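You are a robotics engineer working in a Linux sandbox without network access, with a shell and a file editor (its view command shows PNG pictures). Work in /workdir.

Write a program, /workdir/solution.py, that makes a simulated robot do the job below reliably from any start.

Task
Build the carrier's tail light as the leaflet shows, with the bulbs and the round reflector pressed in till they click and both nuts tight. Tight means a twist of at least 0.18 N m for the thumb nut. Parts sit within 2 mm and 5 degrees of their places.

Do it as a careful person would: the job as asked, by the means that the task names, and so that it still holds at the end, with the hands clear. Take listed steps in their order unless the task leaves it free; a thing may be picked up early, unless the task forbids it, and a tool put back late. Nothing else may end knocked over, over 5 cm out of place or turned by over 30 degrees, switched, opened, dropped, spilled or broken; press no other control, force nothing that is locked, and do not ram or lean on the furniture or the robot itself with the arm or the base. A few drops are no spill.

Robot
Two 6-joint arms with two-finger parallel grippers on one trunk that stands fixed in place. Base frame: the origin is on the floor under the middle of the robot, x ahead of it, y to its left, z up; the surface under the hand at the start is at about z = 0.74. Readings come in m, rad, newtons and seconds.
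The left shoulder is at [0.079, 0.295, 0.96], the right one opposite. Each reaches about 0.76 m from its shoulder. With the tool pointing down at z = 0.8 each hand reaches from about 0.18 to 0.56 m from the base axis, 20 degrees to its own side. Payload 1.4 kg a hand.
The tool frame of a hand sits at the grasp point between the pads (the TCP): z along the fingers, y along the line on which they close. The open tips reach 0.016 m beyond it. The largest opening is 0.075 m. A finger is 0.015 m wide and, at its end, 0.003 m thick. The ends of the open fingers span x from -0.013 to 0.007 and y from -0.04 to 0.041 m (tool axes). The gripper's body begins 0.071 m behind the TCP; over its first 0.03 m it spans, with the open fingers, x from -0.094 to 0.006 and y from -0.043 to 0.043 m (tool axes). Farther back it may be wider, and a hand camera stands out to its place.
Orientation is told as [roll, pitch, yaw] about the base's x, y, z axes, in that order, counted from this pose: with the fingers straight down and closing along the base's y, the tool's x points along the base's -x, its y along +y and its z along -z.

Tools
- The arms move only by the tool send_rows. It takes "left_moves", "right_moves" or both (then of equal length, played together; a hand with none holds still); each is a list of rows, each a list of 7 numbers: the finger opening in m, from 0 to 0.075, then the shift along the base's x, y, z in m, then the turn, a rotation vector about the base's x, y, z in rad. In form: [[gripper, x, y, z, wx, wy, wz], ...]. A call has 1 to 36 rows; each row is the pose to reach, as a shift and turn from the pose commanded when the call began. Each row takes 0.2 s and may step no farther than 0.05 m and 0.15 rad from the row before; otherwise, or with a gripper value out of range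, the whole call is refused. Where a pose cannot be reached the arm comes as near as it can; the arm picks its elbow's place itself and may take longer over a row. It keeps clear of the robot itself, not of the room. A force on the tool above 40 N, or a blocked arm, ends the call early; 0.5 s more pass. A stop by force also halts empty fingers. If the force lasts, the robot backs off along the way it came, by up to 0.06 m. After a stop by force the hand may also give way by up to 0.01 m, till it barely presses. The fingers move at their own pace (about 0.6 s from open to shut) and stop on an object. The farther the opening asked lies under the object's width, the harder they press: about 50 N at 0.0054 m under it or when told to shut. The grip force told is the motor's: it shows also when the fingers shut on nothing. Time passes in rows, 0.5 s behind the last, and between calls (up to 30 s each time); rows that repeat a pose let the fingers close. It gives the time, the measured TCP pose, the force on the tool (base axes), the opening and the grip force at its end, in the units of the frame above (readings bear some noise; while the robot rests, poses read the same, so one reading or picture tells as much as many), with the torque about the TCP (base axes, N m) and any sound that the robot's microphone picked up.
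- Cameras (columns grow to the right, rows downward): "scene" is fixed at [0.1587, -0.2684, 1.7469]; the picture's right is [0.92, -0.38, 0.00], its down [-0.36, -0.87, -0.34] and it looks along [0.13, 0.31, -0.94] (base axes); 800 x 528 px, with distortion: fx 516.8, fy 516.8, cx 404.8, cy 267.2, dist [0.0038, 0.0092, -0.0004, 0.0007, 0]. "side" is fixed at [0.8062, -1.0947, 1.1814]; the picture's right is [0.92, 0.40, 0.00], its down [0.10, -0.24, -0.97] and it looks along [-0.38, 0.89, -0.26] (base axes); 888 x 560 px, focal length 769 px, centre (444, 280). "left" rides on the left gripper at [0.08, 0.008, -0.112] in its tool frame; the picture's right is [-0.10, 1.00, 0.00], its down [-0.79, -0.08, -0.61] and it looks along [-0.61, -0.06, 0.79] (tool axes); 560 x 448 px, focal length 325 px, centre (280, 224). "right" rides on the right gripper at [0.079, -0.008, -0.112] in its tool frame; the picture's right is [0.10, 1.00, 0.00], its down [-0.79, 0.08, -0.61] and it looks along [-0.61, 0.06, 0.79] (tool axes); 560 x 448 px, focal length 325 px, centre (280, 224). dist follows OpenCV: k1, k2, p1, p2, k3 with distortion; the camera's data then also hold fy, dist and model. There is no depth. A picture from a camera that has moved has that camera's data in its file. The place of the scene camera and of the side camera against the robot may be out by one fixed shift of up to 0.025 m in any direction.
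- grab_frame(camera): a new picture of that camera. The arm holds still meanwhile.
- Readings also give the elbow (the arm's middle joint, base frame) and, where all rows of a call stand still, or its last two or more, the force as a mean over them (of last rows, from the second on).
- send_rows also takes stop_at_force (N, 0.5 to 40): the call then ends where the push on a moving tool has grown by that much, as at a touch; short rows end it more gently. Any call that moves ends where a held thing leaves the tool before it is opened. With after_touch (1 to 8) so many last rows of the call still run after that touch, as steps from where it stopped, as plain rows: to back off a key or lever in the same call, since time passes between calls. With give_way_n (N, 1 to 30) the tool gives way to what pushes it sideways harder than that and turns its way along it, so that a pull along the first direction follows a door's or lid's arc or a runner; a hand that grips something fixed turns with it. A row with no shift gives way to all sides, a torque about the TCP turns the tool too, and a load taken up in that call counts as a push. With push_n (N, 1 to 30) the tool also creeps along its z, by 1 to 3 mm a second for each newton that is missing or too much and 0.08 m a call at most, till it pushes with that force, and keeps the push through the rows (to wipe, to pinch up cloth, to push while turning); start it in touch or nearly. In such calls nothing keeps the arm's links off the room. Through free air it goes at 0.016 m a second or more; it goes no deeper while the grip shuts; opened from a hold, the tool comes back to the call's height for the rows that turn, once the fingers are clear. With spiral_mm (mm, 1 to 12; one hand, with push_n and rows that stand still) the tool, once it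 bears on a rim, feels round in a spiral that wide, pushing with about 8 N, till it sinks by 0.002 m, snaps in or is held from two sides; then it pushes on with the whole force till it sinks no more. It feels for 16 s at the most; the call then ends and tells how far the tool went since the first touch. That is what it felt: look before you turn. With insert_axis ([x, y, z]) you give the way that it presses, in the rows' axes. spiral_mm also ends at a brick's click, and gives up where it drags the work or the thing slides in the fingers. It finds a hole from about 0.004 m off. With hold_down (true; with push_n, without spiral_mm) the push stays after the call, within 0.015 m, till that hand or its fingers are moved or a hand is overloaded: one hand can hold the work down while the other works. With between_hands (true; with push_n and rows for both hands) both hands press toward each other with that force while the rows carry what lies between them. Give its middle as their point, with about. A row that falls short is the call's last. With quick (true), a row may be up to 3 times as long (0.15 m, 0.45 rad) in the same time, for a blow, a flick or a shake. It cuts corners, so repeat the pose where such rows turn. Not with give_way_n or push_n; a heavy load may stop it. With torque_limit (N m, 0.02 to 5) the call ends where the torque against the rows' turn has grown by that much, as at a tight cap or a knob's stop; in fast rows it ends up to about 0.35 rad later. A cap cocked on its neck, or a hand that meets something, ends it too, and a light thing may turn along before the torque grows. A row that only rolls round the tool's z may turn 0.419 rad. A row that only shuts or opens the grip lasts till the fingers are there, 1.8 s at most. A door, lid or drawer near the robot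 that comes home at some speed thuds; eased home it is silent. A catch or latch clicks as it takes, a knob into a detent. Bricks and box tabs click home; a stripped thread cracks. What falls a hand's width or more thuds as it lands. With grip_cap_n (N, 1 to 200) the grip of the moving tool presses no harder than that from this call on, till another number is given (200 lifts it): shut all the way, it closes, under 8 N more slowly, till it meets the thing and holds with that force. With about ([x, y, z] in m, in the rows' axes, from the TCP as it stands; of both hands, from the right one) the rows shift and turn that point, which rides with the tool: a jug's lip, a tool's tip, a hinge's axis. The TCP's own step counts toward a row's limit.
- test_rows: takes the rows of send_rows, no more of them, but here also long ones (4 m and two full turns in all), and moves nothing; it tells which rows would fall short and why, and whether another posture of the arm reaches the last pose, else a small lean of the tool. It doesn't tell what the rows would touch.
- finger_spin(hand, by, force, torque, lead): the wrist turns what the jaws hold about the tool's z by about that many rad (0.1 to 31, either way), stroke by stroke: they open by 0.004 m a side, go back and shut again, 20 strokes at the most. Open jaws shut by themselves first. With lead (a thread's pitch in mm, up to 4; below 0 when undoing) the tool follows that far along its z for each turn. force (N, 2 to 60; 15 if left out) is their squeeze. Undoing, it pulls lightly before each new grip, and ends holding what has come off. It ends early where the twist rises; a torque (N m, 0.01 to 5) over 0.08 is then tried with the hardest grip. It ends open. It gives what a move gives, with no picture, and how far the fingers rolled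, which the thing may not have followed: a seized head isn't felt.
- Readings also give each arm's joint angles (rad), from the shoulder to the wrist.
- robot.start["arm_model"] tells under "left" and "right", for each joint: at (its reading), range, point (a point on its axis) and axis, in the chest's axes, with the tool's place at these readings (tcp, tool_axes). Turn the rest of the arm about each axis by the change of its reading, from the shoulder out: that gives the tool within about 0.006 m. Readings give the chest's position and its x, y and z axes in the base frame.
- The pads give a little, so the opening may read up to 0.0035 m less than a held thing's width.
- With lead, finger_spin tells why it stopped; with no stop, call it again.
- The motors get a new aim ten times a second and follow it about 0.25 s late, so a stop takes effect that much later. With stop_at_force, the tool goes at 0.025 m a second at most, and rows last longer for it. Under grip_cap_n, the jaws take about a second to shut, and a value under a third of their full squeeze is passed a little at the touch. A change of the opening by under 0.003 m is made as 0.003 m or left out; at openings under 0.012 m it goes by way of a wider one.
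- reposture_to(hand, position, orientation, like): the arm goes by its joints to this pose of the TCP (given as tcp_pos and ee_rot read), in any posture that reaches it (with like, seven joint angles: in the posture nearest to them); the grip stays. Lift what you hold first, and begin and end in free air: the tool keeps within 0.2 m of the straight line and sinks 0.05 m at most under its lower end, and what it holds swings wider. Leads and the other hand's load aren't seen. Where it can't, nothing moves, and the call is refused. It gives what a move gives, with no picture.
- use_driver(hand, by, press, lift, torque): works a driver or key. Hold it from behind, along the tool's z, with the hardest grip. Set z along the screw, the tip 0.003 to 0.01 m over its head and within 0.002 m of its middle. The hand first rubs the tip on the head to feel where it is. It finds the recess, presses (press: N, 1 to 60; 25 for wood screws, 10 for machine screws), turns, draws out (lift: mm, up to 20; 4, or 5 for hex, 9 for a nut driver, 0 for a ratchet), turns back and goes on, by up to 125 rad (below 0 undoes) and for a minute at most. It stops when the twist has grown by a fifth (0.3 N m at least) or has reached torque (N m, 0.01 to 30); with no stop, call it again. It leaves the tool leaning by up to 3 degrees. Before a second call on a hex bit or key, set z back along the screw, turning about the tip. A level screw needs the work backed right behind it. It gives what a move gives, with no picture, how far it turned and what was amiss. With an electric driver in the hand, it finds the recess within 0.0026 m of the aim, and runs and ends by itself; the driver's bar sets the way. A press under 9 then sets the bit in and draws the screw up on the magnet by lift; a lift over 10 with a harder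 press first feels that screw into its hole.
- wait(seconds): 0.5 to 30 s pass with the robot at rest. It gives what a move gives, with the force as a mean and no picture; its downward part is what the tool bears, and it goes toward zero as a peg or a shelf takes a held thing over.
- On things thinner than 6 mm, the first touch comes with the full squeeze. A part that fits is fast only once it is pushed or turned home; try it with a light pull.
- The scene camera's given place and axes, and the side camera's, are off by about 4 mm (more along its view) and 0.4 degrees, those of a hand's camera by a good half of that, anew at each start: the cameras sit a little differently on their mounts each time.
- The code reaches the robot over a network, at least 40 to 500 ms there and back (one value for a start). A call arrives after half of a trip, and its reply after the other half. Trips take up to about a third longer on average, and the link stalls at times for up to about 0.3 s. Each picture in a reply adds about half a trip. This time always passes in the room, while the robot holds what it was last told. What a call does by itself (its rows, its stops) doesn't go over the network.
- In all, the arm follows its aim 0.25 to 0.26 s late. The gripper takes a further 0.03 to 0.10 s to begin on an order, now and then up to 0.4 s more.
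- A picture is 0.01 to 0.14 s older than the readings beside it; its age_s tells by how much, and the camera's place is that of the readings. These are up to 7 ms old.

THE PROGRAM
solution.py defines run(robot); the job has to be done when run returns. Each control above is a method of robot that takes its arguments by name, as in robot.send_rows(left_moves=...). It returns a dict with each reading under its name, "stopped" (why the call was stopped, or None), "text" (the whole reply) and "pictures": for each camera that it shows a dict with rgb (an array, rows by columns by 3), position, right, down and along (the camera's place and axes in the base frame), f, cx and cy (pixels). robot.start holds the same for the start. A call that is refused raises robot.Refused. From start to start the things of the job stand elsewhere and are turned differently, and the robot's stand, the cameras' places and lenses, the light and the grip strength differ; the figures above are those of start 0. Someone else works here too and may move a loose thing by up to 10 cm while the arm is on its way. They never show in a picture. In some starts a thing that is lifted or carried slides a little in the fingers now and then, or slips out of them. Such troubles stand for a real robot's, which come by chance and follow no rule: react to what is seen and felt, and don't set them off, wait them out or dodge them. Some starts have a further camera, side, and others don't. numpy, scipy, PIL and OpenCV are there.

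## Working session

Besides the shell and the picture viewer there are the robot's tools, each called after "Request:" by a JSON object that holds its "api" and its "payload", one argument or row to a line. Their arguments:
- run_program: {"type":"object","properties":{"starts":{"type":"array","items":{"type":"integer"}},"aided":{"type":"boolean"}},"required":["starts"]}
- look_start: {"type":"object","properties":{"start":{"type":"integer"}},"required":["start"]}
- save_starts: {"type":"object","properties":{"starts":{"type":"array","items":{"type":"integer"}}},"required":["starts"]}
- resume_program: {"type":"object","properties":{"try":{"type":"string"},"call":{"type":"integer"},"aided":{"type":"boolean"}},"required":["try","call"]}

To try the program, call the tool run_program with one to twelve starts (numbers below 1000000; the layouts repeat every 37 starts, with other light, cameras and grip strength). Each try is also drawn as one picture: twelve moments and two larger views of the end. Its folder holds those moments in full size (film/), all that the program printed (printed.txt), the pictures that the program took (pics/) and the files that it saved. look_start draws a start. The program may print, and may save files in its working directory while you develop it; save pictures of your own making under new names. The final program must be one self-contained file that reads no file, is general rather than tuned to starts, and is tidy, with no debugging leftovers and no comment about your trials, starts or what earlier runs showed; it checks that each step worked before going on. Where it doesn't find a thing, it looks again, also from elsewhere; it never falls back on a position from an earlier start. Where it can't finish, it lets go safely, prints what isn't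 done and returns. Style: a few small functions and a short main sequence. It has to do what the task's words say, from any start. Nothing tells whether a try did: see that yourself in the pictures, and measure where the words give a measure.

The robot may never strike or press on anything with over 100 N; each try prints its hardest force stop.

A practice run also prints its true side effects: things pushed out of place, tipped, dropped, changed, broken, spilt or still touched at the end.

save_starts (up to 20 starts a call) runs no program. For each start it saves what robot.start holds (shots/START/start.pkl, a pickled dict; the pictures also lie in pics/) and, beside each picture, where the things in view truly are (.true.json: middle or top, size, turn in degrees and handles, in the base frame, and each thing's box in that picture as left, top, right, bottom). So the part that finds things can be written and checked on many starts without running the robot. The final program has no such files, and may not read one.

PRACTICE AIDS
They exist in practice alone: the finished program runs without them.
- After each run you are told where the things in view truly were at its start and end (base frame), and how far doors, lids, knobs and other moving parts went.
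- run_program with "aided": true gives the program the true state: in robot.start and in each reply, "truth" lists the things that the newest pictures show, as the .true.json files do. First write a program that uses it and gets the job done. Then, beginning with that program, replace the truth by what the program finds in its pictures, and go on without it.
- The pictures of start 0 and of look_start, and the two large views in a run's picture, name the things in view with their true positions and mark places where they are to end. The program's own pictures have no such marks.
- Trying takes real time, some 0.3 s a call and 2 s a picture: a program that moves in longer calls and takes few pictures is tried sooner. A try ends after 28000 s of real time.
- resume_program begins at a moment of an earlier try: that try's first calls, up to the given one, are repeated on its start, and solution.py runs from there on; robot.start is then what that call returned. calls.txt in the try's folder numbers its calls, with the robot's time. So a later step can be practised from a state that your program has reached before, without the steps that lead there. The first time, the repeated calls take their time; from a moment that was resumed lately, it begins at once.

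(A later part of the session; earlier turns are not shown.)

View /workdir/tmp/ends.png

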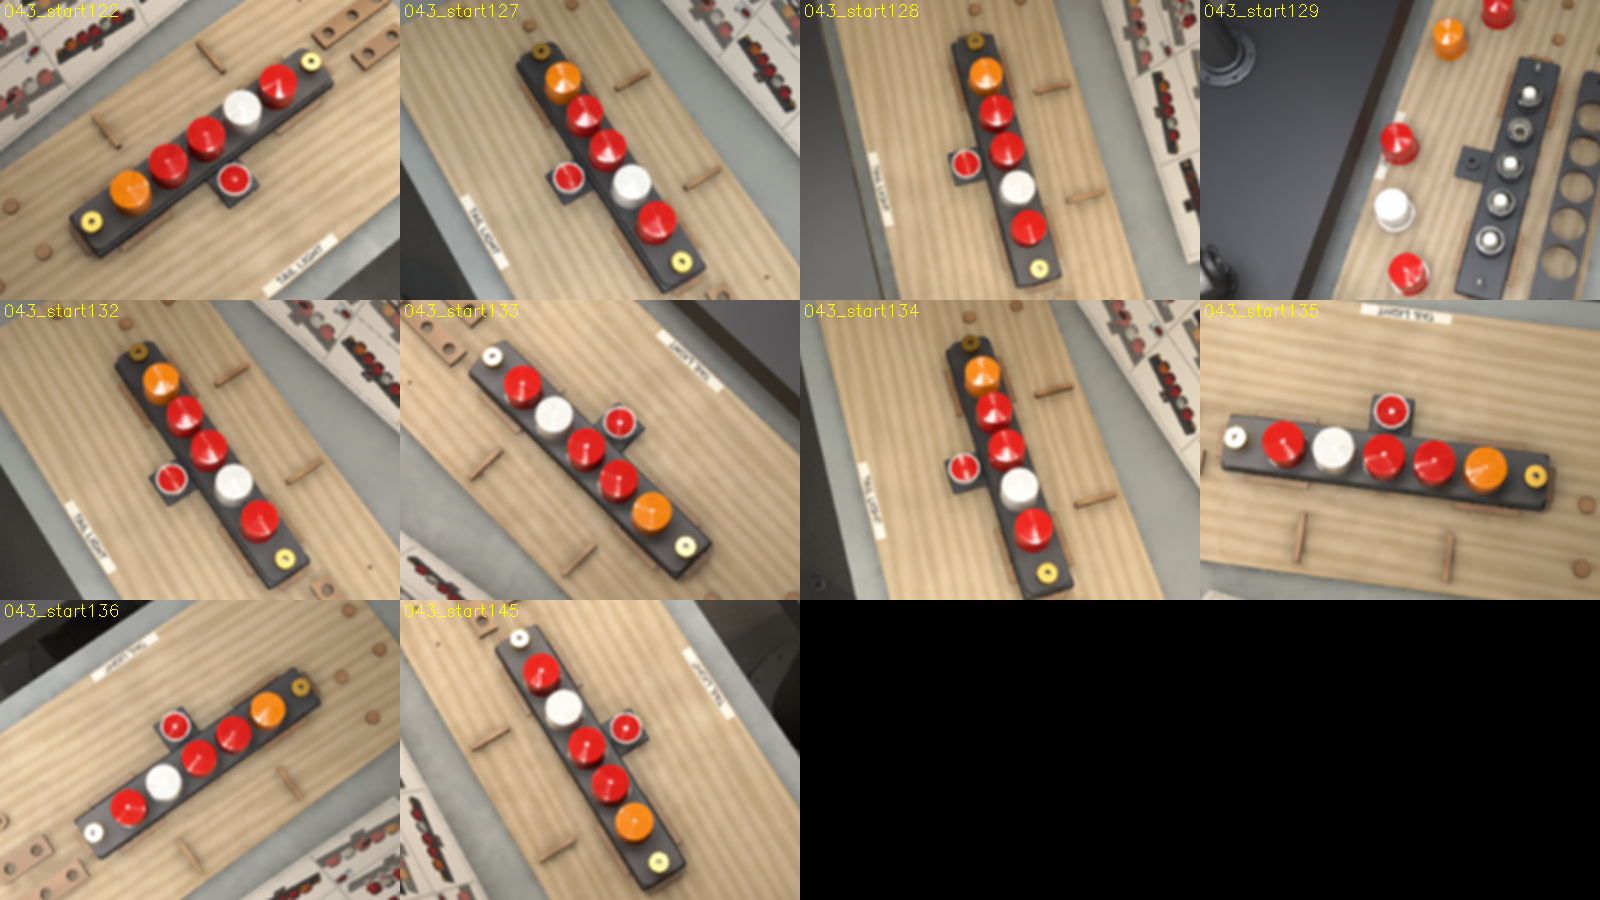

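```bash
cd /workdir; cat src/a_geometry.py src/b_models.py
```

```text
import itertools
from contextlib import suppress
from copy import copy
from dataclasses import dataclass, replace
from functools import cached_property, lru_cache

import cv2
import numpy as np
from scipy.spatial.transform import Rotation

MM, DEG = 1e-3, np.pi / 180
X, Y, Z = np.eye(3)


# ------------------------------------------------------------------ poses

def norm(v):
    return np.linalg.norm(v, axis=-1)


def unit(v):
    return v / np.maximum(norm(v), 1e-12)[..., None]


def dot(a, b):
    return (a * b).sum(-1)


def angle(a, b):
    return np.arccos(np.clip(dot(a, b), -1, 1))


def shift(v):
    v = np.asarray(v, float)
    pose = np.tile(np.eye(4), v.shape[:-1] + (1, 1))
    pose[..., :3, 3] = v
    return pose


def turn(axis, by=1.0):
    v = np.multiply.outer(by, axis)
    pose = shift(0 * v)
    pose[..., :3, :3] = Rotation.from_rotvec(v.reshape(-1, 3)).as_matrix().reshape(*v.shape, 3)
    return pose


def frame(origin, axis, toward=X + 0.01 * Y):
    """The pose at origin with its z along axis and its x on the side of toward."""
    y = unit(np.cross(axis, toward + 1e-9 * Y))
    pose = shift(origin)
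    pose[:3, :3] = np.c_[np.cross(y, axis), y, axis]
    return pose


def carry(pose, points):
    return points @ np.swapaxes(pose[..., :3, :3], -1, -2) + pose[..., None, :3, 3]


def nudge(pose, step):
    """The pose shifted by step[:3] and turned about its own origin by step[3:]."""
    return shift(pose[:3, 3] + step[:3]) @ turn(step[3:]) @ shift(-pose[:3, 3]) @ pose


def between(a, b):
    """The step that nudges pose a to pose b."""
    return np.r_[b[:3, 3] - a[:3, 3], Rotation.from_matrix(b[:3, :3] @ a[:3, :3].T).as_rotvec()]


inverse = np.linalg.inv
DOWN = turn(Y, np.pi)


# ------------------------------------------------------------------ arm kinematics
# Joints: heading, upper arm's elevation, elbow bend, wrist bend, side swing, roll.

SIDES = {'left': 1, 'right': -1}
SHOULDER = np.array([0.06, 0.3, 0.96])
STEP, UPPER, FORE, DROP = 0.02, 0.264, 0.2522, 0.074
WRIST = np.array([-0.0439, 0, -0.1662])
JOINT_AXES = np.array([Z, -Y, Y, -Y, X, Z])
JOINT_MIN = np.array([-2.0, -0.45, 0.12, -0.17, -1.5, -2.05])
JOINT_MAX = np.array([2.0, 2.6, 2.75, 2.8, 1.5, 2.05])
# The robot keeps each hand, taken as these balls (x, y, z, radius), clear of its trunk and of that arm.
HAND_BULK = np.array([(x, side * y, z, radius) for side in (1, -1) for x, y, z, radius in (
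    (-1, 38, 4, 17), (-15, 37, -43, 35), (-11, 41, -63, 35), (-76, 46, -67, 30), (-44, 10, -170, 54), (78, 6, -130, 31))]) * MM
TRUNK_CORNER, ARM_RADIUS = np.array([0.152, 0.426, 0.855]), 0.038


def links(q, side):
    """The poses of the six links and, last, of the tool."""
    offsets = [SHOULDER * [1, side, 1], STEP * X, UPPER * X, FORE * X, -DROP * Z, 0 * Z]
    local = np.moveaxis(shift(offsets) @ turn(JOINT_AXES * q[..., None]), -3, 0)
    return np.array(list(itertools.accumulate([*local, DOWN @ shift(-WRIST)], np.matmul)))


def joints(tool, side):
    """The joint angles for tool poses; the elbow's bend is zero for those out of reach."""
    x, y, z = (tool[..., :3, k] for k in range(3))
    wrist = tool[..., :3, 3] + tool[..., :3, :3] @ WRIST - SHOULDER * [1, side, 1]
    heading = np.arctan2(wrist[..., 1], wrist[..., 0])
    c, s = np.cos(heading), np.sin(heading)
    lean = np.arctan2(c * z[..., 0] + s * z[..., 1], -z[..., 2])
    swing = np.arcsin(np.clip(c * z[..., 1] - s * z[..., 0], -1, 1))
    ahead = np.stack([np.cos(lean) * c, np.cos(lean) * s, np.sin(lean)], -1)
    roll = np.arctan2(-dot(y, ahead), -dot(x, ahead))
    out = norm(wrist[..., :2]) - STEP - DROP * np.sin(lean)
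    up = wrist[..., 2] + DROP * np.cos(lean)
    bend = np.arccos(np.clip((out ** 2 + up ** 2 - UPPER ** 2 - FORE ** 2) / (2 * UPPER * FORE), -1, 1))
    rise = np.arctan2(up, out) + np.arctan2(FORE * np.sin(bend), UPPER + FORE * np.cos(bend))
    return np.stack([heading, rise, bend, lean - rise + bend, swing, roll], -1)


def body_gap(q, side):
    """How far the hand is from the robot's trunk, shoulder and upper arm."""
    poses = links(q, side)
    points, (column, shoulder, elbow) = carry(poses[6], HAND_BULK[:, :3]), poses[:3, ..., None, :3, 3]
    gaps = norm(np.maximum(points * [1, side, 1] - TRUNK_CORNER, 0))
    for start, run in ((column, -0.16 * Z), (shoulder, elbow - shoulder)):
        along = np.clip(dot(points - start, run) / dot(run, run), 0, 1)
        gaps = np.minimum(gaps, norm(points - start - along[..., None] * run) - ARM_RADIUS)
    return (gaps - HAND_BULK[:, 3]).min(-1)
from a_geometry import *


# ------------------------------------------------------------------ what the things look like
# All places are in the board's frame: the origin lies on the floor under the middle of the
# housing, x points across the housing toward the leaflet, y along it to the left.

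TABLE, BOARD, HOUSING = 0.740, 0.749, 0.7626
BOARD_X, BOARD_Y = (-0.1923, 0.1361), 0.3292
SOCKETS = 0.056 * np.arange(2, -3, -1)
STUDS, THREAD_PITCH = (0.168, -0.168), 0.001
SOCKET_TOP, STUD_TOP, TAB_TOP, TAB_X = 0.7804, 0.787, 0.7635, -0.057
RACKS = ((0.027, 3), (-0.028, 2))
RACK_Y, RACK_PITCH, RACK_TOP = -0.268, 0.042, 0.759
# Where the foot of each kind of part is when it is home, from left to right.
SEATS = {'cup': [(0, y, 0.769) for y in SOCKETS], 'bulb': [(0, y, 0.769) for y in SOCKETS],
         'lens': [(0, y, 0.763) for y in SOCKETS], 'bezel': [(0, 0, 0.766)], 'nut': [(0, y, 0.775) for y in STUDS],
         'reflector': [(TAB_X, 0, 0.756)]}
BEZEL_REST = np.array([0.097, 0, 0.759])


def line_edge(a, b, outward, rounding, face):
    """Edge points, one a row: place, direction, the side face's normal, the rounding radius and,
    where the side face differs in shade from the top, its height."""
    a, b = np.array(a), np.array(b)
    count = max(2, int(norm(b - a) / (5 * MM)))
    points = a + np.outer(np.arange(count) + 0.5, b - a) / count - rounding * (outward + Z)
    return np.c_[points, np.tile([*unit(b - a), *outward, rounding, face], (count, 1))]


def ring_edge(x, y, z, radius, face=0.0):
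    """The top edge of a boss or, with a radius below zero, of a hole."""
    count = int(8 + abs(radius) / MM)
    around = (np.arange(count) + 0.5) * 2 * np.pi / count
    out = np.c_[np.cos(around), np.sin(around), 0 * around]
    return np.c_[[x, y, z] + radius * out, np.cross(Z, out), out, 0 * around, 0 * around + face]


def box_edges(x0, x1, y0, y1, z, face=0.0, rounding=0.0, corner=2 * MM):
    sides = [((x, y0 + corner, z), (x, y1 - corner, z), normal) for x, normal in ((x0, -X), (x1, X))]
    sides += [((x0 + corner, y, z), (x1 - corner, y, z), normal) for y, normal in ((y0, -Y), (y1, Y))]
    return np.vstack([line_edge(*side, rounding, face) for side in sides])


def block(x0, x1, y0, y1, top):
    """An upright solid as a row: middle, half sizes, turn, rounding radius, top, slope of the top."""
    return [(x0 + x1) / 2, (y0 + y1) / 2, (x1 - x0) / 2, (y1 - y0) / 2, 0, 0, top, 0]


def post(x, y, radius, top):
    return [x, y, 0, 0, 0, radius, top, 0]


def fixture():
    """The edges and the solids of the board with the housing in its cleats."""
    boxes = [(*BOARD_X, -BOARD_Y, BOARD_Y, BOARD)]
    boxes += [(x - 0.0142, x + 0.0142, RACK_Y - half, RACK_Y + half, RACK_TOP)
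              for x, holes in RACKS for half in [holes * RACK_PITCH / 2 - 0.0037]]
    for side in (1, -1):
        boxes += [(*sorted([0.034 * s, 0.0425 * s]), *sorted([0.0841 * side, 0.1575 * side]), 0.7536)
                  for s in (1, -1)]
        boxes += [(-0.0193, 0.0193, *sorted([0.187 * side, 0.1957 * side]), 0.7536)]
    housing, tab = (-0.033, 0.033, -0.186, 0.186, HOUSING), (-0.079, -0.028, -0.025, 0.025, 0.755)
    posts = [(0, y, SOCKET_TOP, 0.011) for y in SOCKETS] + [(0, y, STUD_TOP, 0.002) for y in STUDS]
    posts += [(TAB_X, 0, TAB_TOP, 0.0107), (-0.093, -0.27, 0.758, 0.01)]
    posts += [(0.0901 - 0.072 * (k // 2), 0.302 - 0.068 * (k % 2), 0.7505, 0.0104) for k in range(5)]
    holes = [(0, y, SOCKET_TOP, -0.0077) for y in SOCKETS] + [(TAB_X, 0, TAB_TOP, -0.0045)]
    holes += [(x, RACK_Y + RACK_PITCH * (k - (n - 1) / 2), RACK_TOP, -0.0077) for x, n in RACKS for k in range(n)]
    edges = [box_edges(*box, face=box[4] - BOARD or BOARD - TABLE) for box in boxes]
    edges += [box_edges(-0.1907, -0.1773, -0.055, 0.055, BOARD, face=1)]
    edges += [box_edges(*housing, 0, 3 * MM, 6 * MM), box_edges(*tab, 0, 2 * MM, 4 * MM)]
    edges += [ring_edge(x, y, z, r, face=z - BOARD + 4 * MM) for x, y, z, r in posts + holes]
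    rails = [(0.0685, 0.1245, y - 0.0035, y + 0.0035, BEZEL_REST[2]) for y in (0.085, -0.085)]
    solids = [block(*box) for box in boxes + rails + [housing, tab]] + [post(x, y, max(r, 5 * MM), z) for x, y, z, r in posts]
    return np.vstack(edges), np.array(solids)


FIXTURE_EDGES, FIXTURE_SOLIDS = fixture()
# The table, and the space that the tray of cloths and the folded shirt take beside the board.
FURNITURE = [block(-2, 2, -2, 2, TABLE), block(0.028, 0.32, 0.367, 0.8, 0.782), block(0.06, 0.3, 0.41, 0.8, 0.88),
             block(0.025, 0.38, -0.8, -0.367, 0.772)]


def silhouette(edges, eye):
    """Those edge points that show as one clear line, with their directions."""
    sight = unit(eye - edges[:, :3])
    facing = dot(sight, edges[:, 6:9])
    clear = (facing < 0) | (facing * edges[:, 10] > 0.008 * norm(eye - edges[:, :3]))
    edges, sight = edges[clear], sight[clear]
    out = unit(np.cross(edges[:, 3:6], sight))
    out *= np.sign(dot(out, edges[:, 6:9] + Z))[:, None]
    return edges[:, :3] + out * edges[:, 9:10], edges[:, 3:6]


def distance(points, solids):
    """From each point to each solid; below zero inside."""
    x, y, half_x, half_y, yaw, radius, top, slope = solids.T.astype(np.float32)
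    points = points[..., None, :].astype(np.float32)
    dx, dy, c, s = points[..., 0] - x, points[..., 1] - y, np.cos(yaw), np.sin(yaw)
    u, v = abs(c * dx + s * dy) - half_x, abs(c * dy - s * dx) - half_y
    beside = np.sqrt(np.maximum(u, 0) ** 2 + np.maximum(v, 0) ** 2) + np.minimum(np.maximum(u, v), 0) - radius
    above = (points[..., 2] - top - slope * (c * dx + s * dy)) / np.sqrt(1 + slope ** 2)
    return np.where((beside > 0) & (above > 0), np.sqrt(beside ** 2 + above ** 2), np.maximum(beside, above))


def hidden(points, eye, solids):
    """Whether a solid stands between the eye and each point."""
    steps = np.r_[2, 4, 7, 11, 16, 23, 31, 40, 52, 66, 85:400:25] * MM
    rays = points[:, None] + steps[:, None] * unit(eye - points)[:, None]
    inside = (rays[..., 2] < solids[:, 6].max(initial=0)) & (steps < norm(eye - points)[:, None])
    inside[inside] = (distance(rays[inside], solids) < -0.3 * MM).any(1)
    return inside.any(1)


def ground(points):
    on_board = (BOARD_X[0] < points[..., 0]) & (points[..., 0] < BOARD_X[1]) & (abs(points[..., 1]) < BOARD_Y)
    return np.where(on_board, BOARD, TABLE)


class Shape:
    """A turned part. Its section runs from the foot round the outside to the top, as
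    (radius, height) in mm, with a third number where the corner shows as a line."""

    def __init__(self, *section):
        self.section = np.array([corner[:2] for corner in section]) * MM
        self.marked = [len(corner) > 2 for corner in section]
        self.radius, self.height = self.section.max(0)
        self.inside = np.zeros((400, 400), np.uint8)
        cv2.fillPoly(self.inside, [np.round(self.section * 4000).astype(np.int32) + [0, 1]], 1)

    @lru_cache(maxsize=None)
    def outline(self, degrees):
        """The points and directions of its lines, seen from the x side, so far off its axis."""
        eye = self.height / 2 * Z + 0.2 * (np.sin(degrees * DEG) * X + np.cos(degrees * DEG) * Z)
        runs = np.roll(self.section, -1, 0) - self.section
        normals = unit(runs[:, ::-1] * [1, -1])
        points, directions, sources = [], [], []
        for k, (r, z) in enumerate(self.section):
            ring = ring_edge(0, 0, z, r)
            before, after = (dot(eye - ring[:, :3], n[0] * ring[:, 6:9] + n[1] * Z) > 0 for n in normals[[k - 1, k]])
            convex = normals[k - 1] @ runs[k] < 0
            shows = (r > 0) & ((convex & (before != after)) | (self.marked[k] & before & after))
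            points += [*ring[shows, :3]]
            directions += [*ring[shows, 3:6]]
            cosine = (r - normals[k, 1] * (eye[2] - z) / max(normals[k, 0], 1e-9)) / max(eye[0], 1e-9)
            if normals[k, 0] > 0 and abs(cosine) < 1:
                count = int(norm(runs[k]) / (3 * MM) + 0.5)
                for side, i in itertools.product((1, -1), range(count)):
                    plane = np.array([[cosine, side * np.sqrt(1 - cosine ** 2), 0], Z])
                    points.append((self.section[k] + runs[k] * (i + 0.5) / count) @ plane)
                    directions.append(unit(runs[k]) @ plane)
            sources += [k] * (len(points) - len(sources))
        points, directions = np.array(points), np.array(directions)
        rays = points[:, None] + np.arange(1, 60, 0.7)[:, None] * MM * unit(eye - points)[:, None]
        cells = np.clip(np.stack([rays[..., 2] * 4000 + 1.5, norm(rays[..., :2]) * 4000 + 1.5]), 0, 399).astype(int)
        seen = self.inside[cells[0], cells[1]].sum(1) < 3
        points, directions, sources = points[seen], directions[seen], np.array(sources)[seen]
        sight = unit(points - eye)
        normals = unit(np.cross(directions, sight))
        gaps = 0.2 * (sight[:, None] - sight)
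        alike = (norm(gaps) < 3 * MM) & (abs(dot(gaps, normals)) < 1.2 * MM) & (abs(normals @ normals.T) > 0.9)
        single = ~(alike & (sources[:, None] < sources)).any(1)
        return points[single], directions[single]


SHAPES = {
    'cup': Shape((11.6, 0, 1), (14.3, 0, 1), (14.3, 7, 1), (18.1, 15, 1), (18.1, 22, 1), (16, 22, 1), (16, 15), (11.8, 7)),
    'bulb': Shape((0, 0), (6.3, 0), (7.2, 1), (7.2, 15, 1), (9.3, 16), (9.3, 29), (7.6, 33), (4, 35.2), (0, 36)),
    'lens': Shape((21, 0, 1), (26.4, 0), (26.4, 2.7, 1), (23.6, 2.7), (22.5, 46.5, 1), (0, 48), (0, 45), (21, 45)),
    'nut': Shape((3.3, 0, 1), (7, 0, 1), (7, 8, 1), (12.2, 8, 1), (12.2, 19, 1), (3, 19, 1)),
    'reflector': Shape((0, 0), (4, 0), (4, 8), (20, 8), (20, 17, 1), (17.5, 17, 1), (0, 18)),
}


class Bezel:
    """The flat frame; its own x runs across it and its origin is in the middle of its underside."""
    width, length, height, radius = 0.058, 0.3666, 0.009, 0.185
    edges = np.vstack([box_edges(-width / 2, width / 2, -length / 2, length / 2, height, height, corner=12 * MM)]
                      + [ring_edge(0, y, 0.009, -0.0242, 0.009) for y in SOCKETS]
                      + [ring_edge(0, y, 0.009, -0.0033, 0.009) for y in STUDS])


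class Leaflet:
    """The leaning sheet; its origin is in the middle of its foot."""
    width, length, height, radius = 0.15, 0.42, 0.258, 0.25
    edges = box_edges(0, 0.298, -0.21, 0.21, 0, face=1)
    edges[:, :9] = (edges[:, :9].reshape(-1, 3) @ turn(Y, -60 * DEG)[:3, :3].T).reshape(-1, 9)


SHAPES.update(bezel=Bezel(), leaflet=Leaflet())


@dataclass(eq=False)
class Part:
    kind: str
    pose: np.ndarray
    colour: str = ''
    seated: bool = False
    mishaps: int = 0
    doubted: bool = False

    @property
    def shape(self):
        return SHAPES[self.kind]

    @property
    def axis(self):
        return self.pose[:3, 2]

    @property
    def middle(self):
        return self.pose[:3, 3] + self.axis * self.shape.height / 2

    @property
    def marks(self):
        """The points of its foot that have to come over their places."""
        return carry(self.pose, np.outer([1, -1], SOCKETS[0] * Y) if self.kind == 'bezel' else 0 * X)

    @property
    def off_seat(self):
        """How far aside of the nearest seat for its kind it is."""
        return norm((self.middle - SEATS[self.kind])[:, :2]).min()

    @property
    def near_seat(self):
        return self.off_seat < 0.015

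    def at(self, pose):
        return replace(self, pose=pose)

    def lines(self, eye):
        if self.kind in ('bezel', 'leaflet'):
            pose = self.pose
            points, directions = silhouette(self.shape.edges, carry(inverse(pose), eye)[0])
        else:
            pose = frame(self.pose[:3, 3], self.axis, eye - self.middle)
            points, directions = self.shape.outline(2 * round(angle(unit(eye - self.middle), self.axis) / DEG / 2))
        return carry(pose, points), directions @ pose[:3, :3].T

    def balls(self):
        """Points on its skin, as balls of no size."""
        if self.kind == 'bezel':
            points = self.shape.edges[::6, :3] * [1, 1, 0]
        else:
            rims = self.shape.section[cv2.convexHull(self.shape.section.astype(np.float32), returnPoints=False)[:, 0]]
            points = np.vstack([ring_edge(0, 0, z, r)[::3, :3] for r, z in rims if r])
        return np.c_[carry(self.pose, points), np.zeros(len(points))]

    def solid(self):
        shape, (x, y, z) = self.shape, self.middle
        yaw = np.arctan2(*self.pose[1::-1, 0])
        if self.kind == 'bezel':
            return [x, y, shape.width / 2, shape.length / 2, yaw, 0, z + shape.height / 2, 0]
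        if self.kind == 'leaflet':
            x, y, _ = carry(self.pose, shape.width / 2 * X)[0]
            return [x, y, shape.width / 2, shape.length / 2, yaw, 0, z, shape.height / shape.width]
        flat = norm(self.axis[:2])
        top = self.pose[2, 3] + (shape.section @ [flat, self.axis[2]]).max()
        length = max(flat * shape.height / 2 - 0.4 * flat * shape.radius, 0)
        return [x, y, length, 0, np.arctan2(*self.axis[1::-1]), shape.radius, top, 0]


# The finger by its height along the tool: z, x of its back edge, thickness (mm).
FINGER = np.array([(16, -6, 3), (11, -11, 3.7), (5, -17, 5), (-3, -24, 7), (-10, -30, 9), (-17, -36, 11), (-25, -43, 13),
                   (-33, -50, 15.5), (-40, -56, 18), (-45, -66, 20), (-50, -77, 22), (-56, -88, 24), (-71, -94, 27)]) * MM
WRIST_MOTOR = np.array([(35, 0, -74, 37), (66, 0, -74, 37)]) * MM  # as balls that ride with the wrist's bend
BODY_POINTS = np.array(list(itertools.product(np.linspace(-94, 6, 4), np.linspace(-43, 43, 5), (-71, -101)))) * MM


def finger_points(opening, side):
    return np.array([(x, side * (opening / 2 + share * thick), z) for z, back, thick in FINGER
                     for x, share in ((back, 0), (back, 0.5), (back, 1), (back / 2, 1), (7 * MM, 0), (7 * MM, 1))])


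def hand_balls(opening):
    """The hand as balls (x, y, z, radius) in the tool's frame."""
    skin = np.vstack([finger_points(opening, 1), finger_points(opening, -1), BODY_POINTS])
    camera = [(88, y, -123, 17) for y in (-8, 8)] + [(x, 0, -124, 10) for x in (15, 35, 55)]
    wrist = [(-44, 0, -125, 34), (-44, 0, -170, 45), (-80, 0, -175, 40), (-44, 0, -215, 45)]
    return np.vstack([np.c_[skin, np.zeros(len(skin))], np.array(camera + wrist) * MM])
```

```bash
cd /workdir; cat src/c_vision.py src/d_finding.py
```

```text
from b_models import *


# ------------------------------------------------------------------ fitting models to pictures

class View:
    """A picture, the pose of its camera, and the pixels that nothing of the robot covers."""

    def __init__(self, picture, pose):
        self.rgb, self.f, self.pose = picture['rgb'], picture['f'], pose
        self.centre = np.array([picture['cx'], picture['cy']]) - 0.5
        if 'dist' in picture:
            lens = np.array([[self.f, 0, self.centre[0]], [0, picture.get('fy', self.f), self.centre[1]], Z])
            plain = lens.copy()
            plain[1, 1] = self.f
            self.rgb = cv2.undistort(self.rgb, lens, np.array(picture['dist'], float), None, plain)
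        self.smooth = cv2.GaussianBlur(self.rgb, (0, 0), 0.8)
        self.open = np.zeros(self.rgb.shape[:2], np.uint8)
        self.open[4:-4, 4:-4] = 1

    @property
    def eye(self):
        return self.pose[:3, 3]

    @cached_property
    def edges(self):
        return edge_maps(self, 0.3)

    @cached_property
    def broad_edges(self):
        return cv2.dilate(self.edges.astype(np.int16), np.ones((3, 3))).astype(np.int8)

    def pixels(self, points):
        seen = (points - self.eye) @ self.pose[:3, :3]
        return self.f * seen[..., :2] / np.maximum(seen[..., 2:], MM) + self.centre

    def sample(self, image, pixels):
        x, y = np.moveaxis(np.clip(pixels + 0.5, 0, np.array(image.shape[1::-1]) - 1).astype(int), -1, 0)
        return image[y, x]

    def sees(self, points):
        return self.sample(self.open, self.pixels(points)) > 0

    def blot(self, mask, points, margin):
        """Clears from the mask what lies within the points' hull, or within margin pixels of it."""
        if len(points):
            hull = cv2.convexHull(np.clip(self.pixels(points), -3000, 3000).round().astype(np.int32))
            cv2.fillConvexPoly(mask, hull, 0)
            cv2.polylines(mask, [hull], True, 0, 2 * margin + 1)

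    def project(self, points, directions):
        """The pixels of points on lines, and the unit normals of those lines in the picture."""
        pixels = self.pixels(points)
        return pixels, unit(self.pixels(points + 0.1 * MM * directions) - pixels)[:, ::-1] * [1, -1]

    def match(self, points, directions, reach):
        """For each point on a line: how many pixels off the nearest strong edge lies, how far to
        trust that, and how that distance changes as the point shifts."""
        if not len(points):
            return np.zeros(0), np.zeros(0), np.zeros((0, 3))
        pixels, normals = self.project(points, directions)
        steps = np.arange(-reach - 1.5, reach + 1.6, 0.5)
        colours = 0
        for aside in (-1.2, 0, 1.2):
            at = (pixels + aside * normals[:, ::-1] * [1, -1])[:, None] + steps[:, None] * normals[:, None]
            colours += cv2.remap(self.smooth, at.astype(np.float32), None, cv2.INTER_CUBIC) / 3
        steps, contrast = steps[2:-2], norm(colours[:, 4:] - colours[:, :-4])
        left, middle, right = contrast[:, :-2], contrast[:, 1:-1], contrast[:, 2:]
        peaks = (middle >= left) * (middle > right) * np.sqrt(middle) * np.exp(-(steps[1:-1] / reach) ** 2)
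        best = np.arange(len(points)), peaks.argmax(1)
        a, b, c = left[best], middle[best], right[best]
        offsets = steps[1:-1][best[1]] + np.clip(0.25 * (a - c) / np.minimum(a - 2 * b + c, -1e-6), -0.5, 0.5)
        seen = (points - self.eye) @ self.pose[:3, :3]
        slopes = self.f / seen[:, 2:] * np.c_[normals, -dot(normals, seen[:, :2]) / seen[:, 2]]
        return offsets, np.clip((b - 6) / 30, 0, 1) * (peaks[best] > 0), slopes @ self.pose[:3, :3].T


def adjust(prior, doubt, measure, reaches, start=None):
    """The pose that agrees best with a prior of this covariance and with the edges. measure(pose,
    reach) gives their offsets, weights and derivatives. Gives the pose, its covariance, and how much
    of the edges' length was found in place."""
    pose, firmness = prior if start is None else start, inverse(doubt)
    for reach in reaches:
        offsets, trust, slopes = measure(pose, reach)
        step = np.zeros(6)
        for _ in range(4):
            weighted = slopes.T * trust / (1 + ((offsets - slopes @ step) / (0.35 * reach)) ** 2) / 0.5
            spread = inverse(weighted @ slopes + firmness)
            step = spread @ (weighted @ offsets + firmness @ between(pose, prior))
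        pose = nudge(pose, step)
    return pose, spread, np.sqrt(trust) * (abs(offsets - slopes @ step) < 1)


def shown(lines, view, solids):
    """Those of the points and directions that the view shows."""
    points, directions = lines
    seen = view.sees(points)
    seen[seen] = ~hidden(points[seen], view.eye, solids)
    return points[seen], directions[seen]


def edge_maps(view, blur):
    """For each of eight directions, how much more edge there is along it than across it (up to 100).
    All clear edges count alike, and each only along its ridge."""
    image = view.smooth.astype(np.float32)
    gx, gy = cv2.Sobel(image, -1, 1, 0) / 8, cv2.Sobel(image, -1, 0, 1) / 8
    xx, xy, yy = (cv2.transform(a * b, np.ones((1, 3))) for a, b in ((gx, gx), (gx, gy), (gy, gy)))
    faint = 4 + (cv2.blur(image.mean(2), (15, 15)) / 32) ** 2
    scale = view.open / (np.maximum(xx + yy, 2 * cv2.GaussianBlur(xx + yy, (0, 0), 2)) + faint)
    maps = [cv2.GaussianBlur(((xx - yy) * np.cos(a) + 2 * xy * np.sin(a)) * scale, (0, 0), blur)
            for a in np.arange(8) * np.pi / 4]
    return (np.dstack(maps) * 100).astype(np.int8)


def direction_index(normals):
    return np.round(np.arctan2(normals[:, 1], normals[:, 0]) * 8 / np.pi).astype(int) % 8


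def rough_cameras(view, doubt, span=48):
    """A few poses of the camera, drawn by its covariance and then panned, that put the board's edges
    near those in the picture."""
    maps = np.pad(edge_maps(view, 2.5), ((span, span), (span, span), (0, 0))).transpose(2, 0, 1).copy()
    given, options = view.pose, []
    points, directions = (rows[::2] for rows in silhouette(FIXTURE_EDGES, view.eye))
    for step in np.random.default_rng(0).multivariate_normal(np.zeros(6), 1.5 * doubt, 200):
        view.pose = nudge(given, step)
        seen = view.sees(points)
        pixels, normals = view.project(points[seen], directions[seen])
        score = np.zeros((span + 1, span + 1), np.int32)
        for (x, y), k in zip(pixels.round().astype(int), direction_index(normals)):
            score += maps[k, y:y + 2 * span + 1:2, x:x + 2 * span + 1:2]
        y, x = np.array(np.unravel_index(score.argmax(), score.shape)) * 2 - span
        options.append((score.max(), view.pose @ turn(np.array([y, -x, 0]) / view.f / 1.1)))
    view.pose = given
    return [pose for _, pose in sorted(options, key=lambda option: -option[0])[:5]]


def locate_camera(view, doubt, solids):
    """Corrects the view's pose by the board's edges. Gives the covariance, or None if they don't fit."""
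    prior = view.pose
    rough = np.trace(doubt[3:, 3:]) + np.trace(doubt[:3, :3]) / 0.25 ** 2 > 0.035 ** 2

    def measure(pose, reach):
        view.pose = pose
        points, directions = shown(silhouette(FIXTURE_EDGES, view.eye), view, solids)
        offsets, trust, slopes = view.match(points, directions, reach)
        return offsets, trust, -np.c_[slopes, np.cross(points - view.eye, slopes)]

    if rough:
        fits = [adjust(prior, doubt, measure, (9, 7, 5, 4, 3, 2, 2), start) for start in rough_cameras(view, doubt)]
    else:
        fits = [adjust(prior, doubt, measure, (6, 4, 3, 2))]
    pose, spread, view.found = max(fits, key=lambda fit: fit[2].sum())
    found, share = view.found.sum(), view.found.mean() if len(view.found) else 0
    enough = ((60, 0.8), (100, 0.66)) if rough else ((16, 0.72), (25, 0.6), (120, 0.48))
    good = any(found > least and share > part for least, part in enough)
    view.pose = pose if good else prior
    return spread if good else None


def fit_part(part, views, doubt, solids, reaches=(5, 3, 2, 2)):
    """The part moved to fit the views."""
    lift = shift(part.shape.height / 2 * Z)

    def measure(centre, reach):
        trial, rows = part.at(centre @ inverse(lift)), []
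        for view in views:
            points, directions = shown(trial.lines(view.eye), view, solids)
            offsets, trust, slopes = view.match(points, directions, reach)
            trust *= min(1, 20 / (len(points) + 1))
            rows.append((offsets, trust, np.c_[slopes, np.cross(points - trial.middle, slopes)]))
        return map(np.concatenate, zip(*rows))

    return part.at(adjust(part.pose @ lift, doubt, measure, reaches)[0] @ inverse(lift))


def doubt_of(mm, degrees):
    return np.diag(np.r_[np.ones(3) * mm * MM, np.ones(3) * degrees * DEG] ** 2)


def camera_pose(picture):
    pose = shift(picture['position'])
    pose[:3, :3] = Rotation.from_matrix(np.c_[picture['right'], picture['down'], picture['along']]).as_matrix()
    return pose


def grid(xs, ys, z):
    return np.array(list(itertools.product(xs, ys, [z])))


def find_board(picture):
    """The robot's base in the board's frame, from a picture of the fixed camera."""
    view = View(picture, camera_pose(picture))
    red, _, blue = np.moveaxis(view.smooth.astype(np.float32), -1, 0)
    warmth = (red - blue) / (red + blue + 20)
    wood = np.clip((warmth - np.median(warmth)) * 10, 0, 1)
    maps = edge_maps(view, 2.0) / np.float32(100)
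    edges = FIXTURE_EDGES[(FIXTURE_EDGES[:, 9] > 0) | (FIXTURE_EDGES[:, 2] == BOARD)][::5]
    inside = grid((-0.17, -0.11, -0.05, 0.053), np.linspace(-0.31, 0.31, 10), BOARD)
    outside = np.vstack([grid((-0.02, 0.02, -0.21, 0.155), np.linspace(-0.17, 0.17, 7), BOARD),
                         grid(np.linspace(-0.17, 0.12, 6), (-0.345, 0.345), BOARD)])
    places, options = grid(np.arange(0.25, 0.7, 0.005), np.arange(-0.25, 0.25, 0.005), 0), []
    for spin in turn(Z, np.arange(-15, 16, 3) * DEG):
        ways = direction_index(view.project(carry(spin, edges[:, :3]) + 0.45 * X, carry(spin, edges[:, 3:6]))[1])
        cues = [(maps[..., k], point, 1) for k, point in zip(ways, edges[:, :3])]
        cues += [(wood, point, 1) for point in inside] + [(wood, point, -1) for point in outside]
        score = sum(sign * view.sample(image, view.pixels(places + carry(spin, point))) for image, point, sign in cues)
        options.append((score.max(), shift(places[score.argmax()]) @ spin))
    return inverse(max(options, key=lambda option: option[0])[1])
from c_vision import *


# ------------------------------------------------------------------ finding the loose parts

# The tilts (degrees) at which each kind of part can rest, on the flat or across the board's edge.
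RESTS = {'cup': (0, 24, 72, 180), 'bulb': (0, 90), 'lens': (0, 14, 93, 180), 'nut': (0, 60, 90, 180),
         'reflector': (0, 25, 180), 'bezel': (-30, -12, 0, 12, 30)}
BEZEL_LEVELS = (BOARD, BEZEL_REST[2], SEATS['lens'][0][2] + SHAPES['lens'].height)
# Kind and colour in the order of the search: their number, and the circles (height, radius) that they show.
KIT = {('bezel', ''): (1, []),
       ('lens', 'red'): (3, [(48, 22.5)]), ('lens', 'orange'): (1, [(48, 22.5)]), ('lens', 'white'): (1, [(48, 22.5)]),
       ('reflector', 'red'): (1, [(17, 19)]), ('nut', 'brass'): (2, [(17, 12)]),
       ('bulb', 'white'): (5, [(10, 9.7), (27, 9.7)]), ('cup', 'chrome'): (5, [(22, 17), (14, 14)])}


def ramp(value, low, high):
    return np.clip((value - low) / (high - low), 0, 1)


@lru_cache(maxsize=20)
def colour_cue(view, colour, radius):
    """For each pixel, how much it looks like part of a thing of this colour and size, from 0 to 1."""
    red, green, blue = np.moveaxis(view.smooth.astype(np.float32) + 5, -1, 0)
    redness, yellowness = 1 - green / red, 1 - blue / green
    if colour == 'red':
        return ramp(redness, 0.55, 0.65)
    if colour == 'orange':
        return ramp(yellowness, 0.5, 0.65) * ramp(redness, 0.2, 0.3) * ramp(redness, 0.7, 0.6)
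    if colour == 'brass':
        return ramp(yellowness - redness, 0.12, 0.25) * ramp(redness, 0.45, 0.35) * ramp(redness, -0.12, -0.04)
    if colour == 'white':
        width = np.ones(int(3 * radius * view.f / max(view.eye[2] - BOARD, 0.12)), np.uint8)
        around = cv2.morphologyEx(np.where(view.open, blue, 260), cv2.MORPH_OPEN, np.outer(width, width))
        return ramp(blue / around, 1.07, 1.27) * ramp(yellowness, 0.22, 0.15)
    return ramp(redness, 0.55, 0.45)


def resting(kind, place, tilt, heading):
    """The part with its middle over the place and its lowest point as high as the place."""
    shape, pose = SHAPES[kind], turn(Z, heading) @ turn(Y, tilt)
    if kind == 'bezel':
        return Part(kind, shift(place + abs(np.sin(tilt)) * shape.width / 2 * Z) @ pose)
    pose[:3, 3] = place - pose[:3, 2] * shape.height / 2
    pose[2, 3] = place[2] + (shape.section @ [np.sin(tilt), -np.cos(tilt)]).max()
    return Part(kind, pose)


def rests(part):
    """The ways in which the part may lie about where it is: in a seat, leaning in a cup, or on each of the levels there."""
    kind, place = part.kind, part.middle
    for seat in (shift(seat) for seat in SEATS[kind] if norm((place - seat)[:2]) < 0.02):
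        yield Part(kind, seat)
        for tilt, heading in itertools.product((25, 40, 55, 90) * (kind == 'bulb'), np.arange(0, 360, 30) * DEG):
            yield Part(kind, seat @ turn(Z, heading) @ shift([7 * MM, 0, 24 * MM]) @ turn(Y, tilt * DEG) @ shift(-18 * MM * Z))
    under = FIXTURE_SOLIDS[distance(place * [1, 1, 0], FIXTURE_SOLIDS) < 0]
    levels = {*ground(place + ring_edge(0, 0, 0, 12 * MM)[:, :3]), *under[under[:, 2] > 0.01, 6]}
    tilts = RESTS[kind] + ((75, 105) if kind == 'bulb' and len(levels) > 1 else ())
    for level, tilt in itertools.product(BEZEL_LEVELS if kind == 'bezel' else levels, np.array(tilts) * DEG):
        if kind == 'bezel':
            headings = np.arctan2(*part.pose[1::-1, 0]) + np.arange(-4, 5) * DEG
        else:
            headings = np.linspace(0, 2 * np.pi, 1 + int(20 * np.sin(tilt) + 0.5), endpoint=False)
        yield from (resting(kind, np.r_[place[:2], level], tilt, heading) for heading in headings)


def rest_doubt(part):
    """How far a part that was guessed so may be off: hardly in tilt if it stands square."""
    tilt = 1 if abs(part.axis[2]) > 0.995 else 5
    return doubt_of(np.array([3, 3, 0.5 + 0.4 * tilt]), np.array([tilt, tilt, 10]))


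def worth(view, points):
    """How good the view is for each of these points; zero where it doesn't show them."""
    sight = view.eye - points
    return view.sees(points) * unit(sight)[..., 2] ** 2 / (norm(sight) + 0.1) ** 2


def best_views(views, place, solids, count=4):
    around = place + 15 * MM * np.array([0 * X, X, -X, Y, -Y])
    worths = [(worth(view, around) * ~hidden(around, view.eye, solids)).mean() for view in views]
    return [views[k] for k in np.argsort(worths)[::-1][:count] if worths[k] > 0.25 * max(worths)]


def likeness(part, views, offsets=np.zeros((1, 3)), solids=None, every=1):
    """How well the part's lines lie along the views' edges if it is shifted by each offset: the mean
    (up to 1), and the sum of what each point has over chance."""
    total, count = 0, 3
    for view in views:
        points, directions = (rows[::every] for rows in part.lines(view.eye))
        seen = slice(None) if solids is None else ~hidden(points, view.eye, solids)
        pixels, normals = view.project(points[seen], directions[seen])
        moved = pixels[:, None] + view.pixels(part.middle + offsets) - view.pixels(part.middle)
        x, y = np.moveaxis(np.clip(moved + 0.5, 0, np.array(view.open.shape[::-1]) - 1).astype(int), -1, 0)
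        total += (view.broad_edges if every > 1 else view.edges)[y, x, direction_index(normals)[:, None]].sum(0) / 100
        count += 0.8 * view.open[y, x].sum(0, dtype=int) + 0.2 * len(pixels)
    return total / count, total - 0.2 * count


def best_shifts(parts, views, offsets):
    """Each part shifted to where it fits the views best; the best first."""
    scores = np.array([likeness(part, views, offsets, every=2)[1] for part in parts])
    return [parts[k].at(shift(offsets[scores[k].argmax()]) @ parts[k].pose) for k in np.argsort(-scores.max(1))]


def colour_share(part, views):
    """How much of the part's coloured end has that colour in the views."""
    size = part.shape
    core = carry(part.pose, np.vstack([ring_edge(0, 0, z * size.height, size.radius / 2)[:, :3] for z in (0.6, 0.85)]))
    shares = [view.sample(colour_cue(view, part.colour, size.radius), view.pixels(core))[view.sees(core)] for view in views]
    return np.concatenate([[0], *shares]).mean()


def possible(part):
    """Whether the part can lie so: not inside the board or something fixed on it, a cup at a socket either
    round it or on top of it, and a bulb in a cup either standing in the socket or with its glass on the rim."""
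    height = part.middle[2]
    if part.kind == 'cup' and part.off_seat < 0.02:
        return height > (0.778 + 0.016 * norm(part.axis[:2]) if part.off_seat < 3.5 * MM else 0.786)
    if part.kind == 'bulb' and part.off_seat < 0.02:
        aside = part.at(part.pose @ shift(9 * MM * Z)).off_seat
        return height > 0.7895 if aside > 8 * MM else height > 0.782 and aside < 4 * MM and part.axis[2] > 0.99
    return height > 0.772 or part.kind in ('bezel', 'reflector') or distance(part.middle, FIXTURE_SOLIDS).min() > 5.5 * MM


def belief(part, views, solids=None):
    """How sure it is that the part lies so, up to 1, and the weight of that evidence."""
    colour = ramp(colour_share(part, views), -0.1, 0.4) if part.colour else 1
    return np.ravel(likeness(part, views, solids=solids)) * colour * possible(part)


def identify(part, views, solids):
    """The belief in, and the pose of, the part as it fits best near where it is thought to be."""
    if part.kind != 'bezel':
        views = best_views(views, part.middle + part.shape.height / 2 * Z, solids)
        solids = solids[distance(part.middle, solids) < 0.09]
    if not views:
        return 0, part

    def weight(option):
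        return belief(option, views, solids)[1] * (1.3 if option.axis[2] > 0.997 else 1)

    guesses, steps = [part, *(part.at(rest.pose) for rest in rests(part))], np.arange(-12, 13, 2) * MM
    guesses = [part, *filter(possible, best_shifts(guesses, views, grid(steps, steps, 0)))][:7]
    parts = [fit_part(guess, views, rest_doubt(guess), solids, (4, 3, 2, 2)) for guess in guesses]
    best = max(parts, key=weight)
    if part.kind == 'bezel':  # its holes also fit when it is taken to lie one or two of them along
        guesses = [best.at(best.pose @ shift(along * Y)) for along in SOCKETS]
        best = max((fit_part(guess, views, rest_doubt(guess), solids) for guess in guesses), key=weight)
    return belief(best, views, solids)[0], best


def promise(kind, colour, places, views, known):
    """For each place, how much the views show a round thing there, of this size and colour and not yet known."""
    around = np.arange(16) * np.pi / 8
    rays, ways = np.c_[np.cos(around), np.sin(around)], np.arange(16) % 8
    circles = np.array(KIT[kind, colour][1]) * MM
    rims, cores, weights = np.zeros((3, len(circles), len(places))) + np.array([0, 0, 0.5])[:, None, None]
    for view in views:
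        new = view.open.copy()
        for part in known:
            view.blot(new, part.lines(view.eye)[0], 2)
        cue = cv2.blur(colour_cue(view, colour, SHAPES[kind].radius) * new, (7, 7))
        edges = cv2.GaussianBlur(view.broad_edges.astype(np.float32) * new[..., None], (0, 0), 1.0) / 100
        for k, (height, radius) in enumerate(circles):
            seen = view.sample(new, view.pixels(places + height * Z)) > 0
            points = places[seen] + height * Z
            pixels, weight = view.pixels(points)[:, None], worth(view, points)
            spokes = rays * (radius * view.f / norm(view.eye - points))[:, None, None]
            x, y = np.moveaxis(np.clip(pixels + spokes + 0.5, 0, np.array(new.shape[::-1]) - 1).astype(int), -1, 0)
            rims[k, seen] += weight * edges[y, x, ways].mean(1)
            cores[k, seen] += weight * view.sample(cue, pixels + spokes[:, ::4] / 2).mean(1)
            weights[k, seen] += weight
    return (np.maximum(rims, 0) * cores / weights ** 2).max(0)


def apart(part, others):
    return all(distance(part.middle, np.array([other.solid()]))[0] > 4 * MM for other in others)


def search(kind, colour, places, views, known, tries):
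    """The parts of one kind and colour that may lie at the places, with the belief in each; the surest first."""
    solids = np.array([*FIXTURE_SOLIDS, *(part.solid() for part in known)])
    if kind == 'bezel':
        xs, ys = np.arange(-0.17, 0.24, 0.004), np.arange(-0.14, 0.14, 0.004)
        views = sorted(views, key=lambda view: -worth(view, places[::50]).mean())[:6]
        guesses = [find_flat(kind, views, xs, ys, z, np.arange(-40, 41, 2)) for z in BEZEL_LEVELS]
        return [max((identify(guess, views, solids) for guess in guesses), key=lambda option: option[0])]
    hope, options, found = promise(kind, colour, places, views, known), [], []
    while len(options) < tries and hope.max() > 0.02:
        place = places[hope.argmax()]
        hope[norm(places - place) < 0.6 * SHAPES[kind].radius + 0.012] = 0
        options.append(identify(replace(resting(kind, place, 0, 0), colour=colour), views, solids))
    for score, part in sorted(options, key=lambda option: -option[0]):
        if score > 0.15 and apart(part, known + [other for _, other in found]):
            found.append((score, part))
    return found


def find_flat(kind, views, xs, ys, z, turns):
    """The leaflet or the bezel, standing at one of these places and turns, fitted to the views."""
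    options = []
    for spin in turn(Z, turns * DEG):
        places, score = grid(xs, ys, z), 0
        for view in views:
            points, directions = (rows[::4] for rows in Part(kind, shift(places.mean(0)) @ spin).lines(view.eye))
            ways = direction_index(view.project(points, directions)[1])
            score += sum(view.sample(view.broad_edges[..., k], view.pixels(places + point - places.mean(0))).astype(int)
                         for k, point in zip(ways, points))
        options.append((score.max(), shift(places[score.argmax()]) @ spin))
    guess = Part(kind, max(options, key=lambda option: option[0])[1])
    return fit_part(guess, views, doubt_of(np.array([5, 5, 1]), np.array([0.3, 0.3, 2])), FIXTURE_SOLIDS)
```

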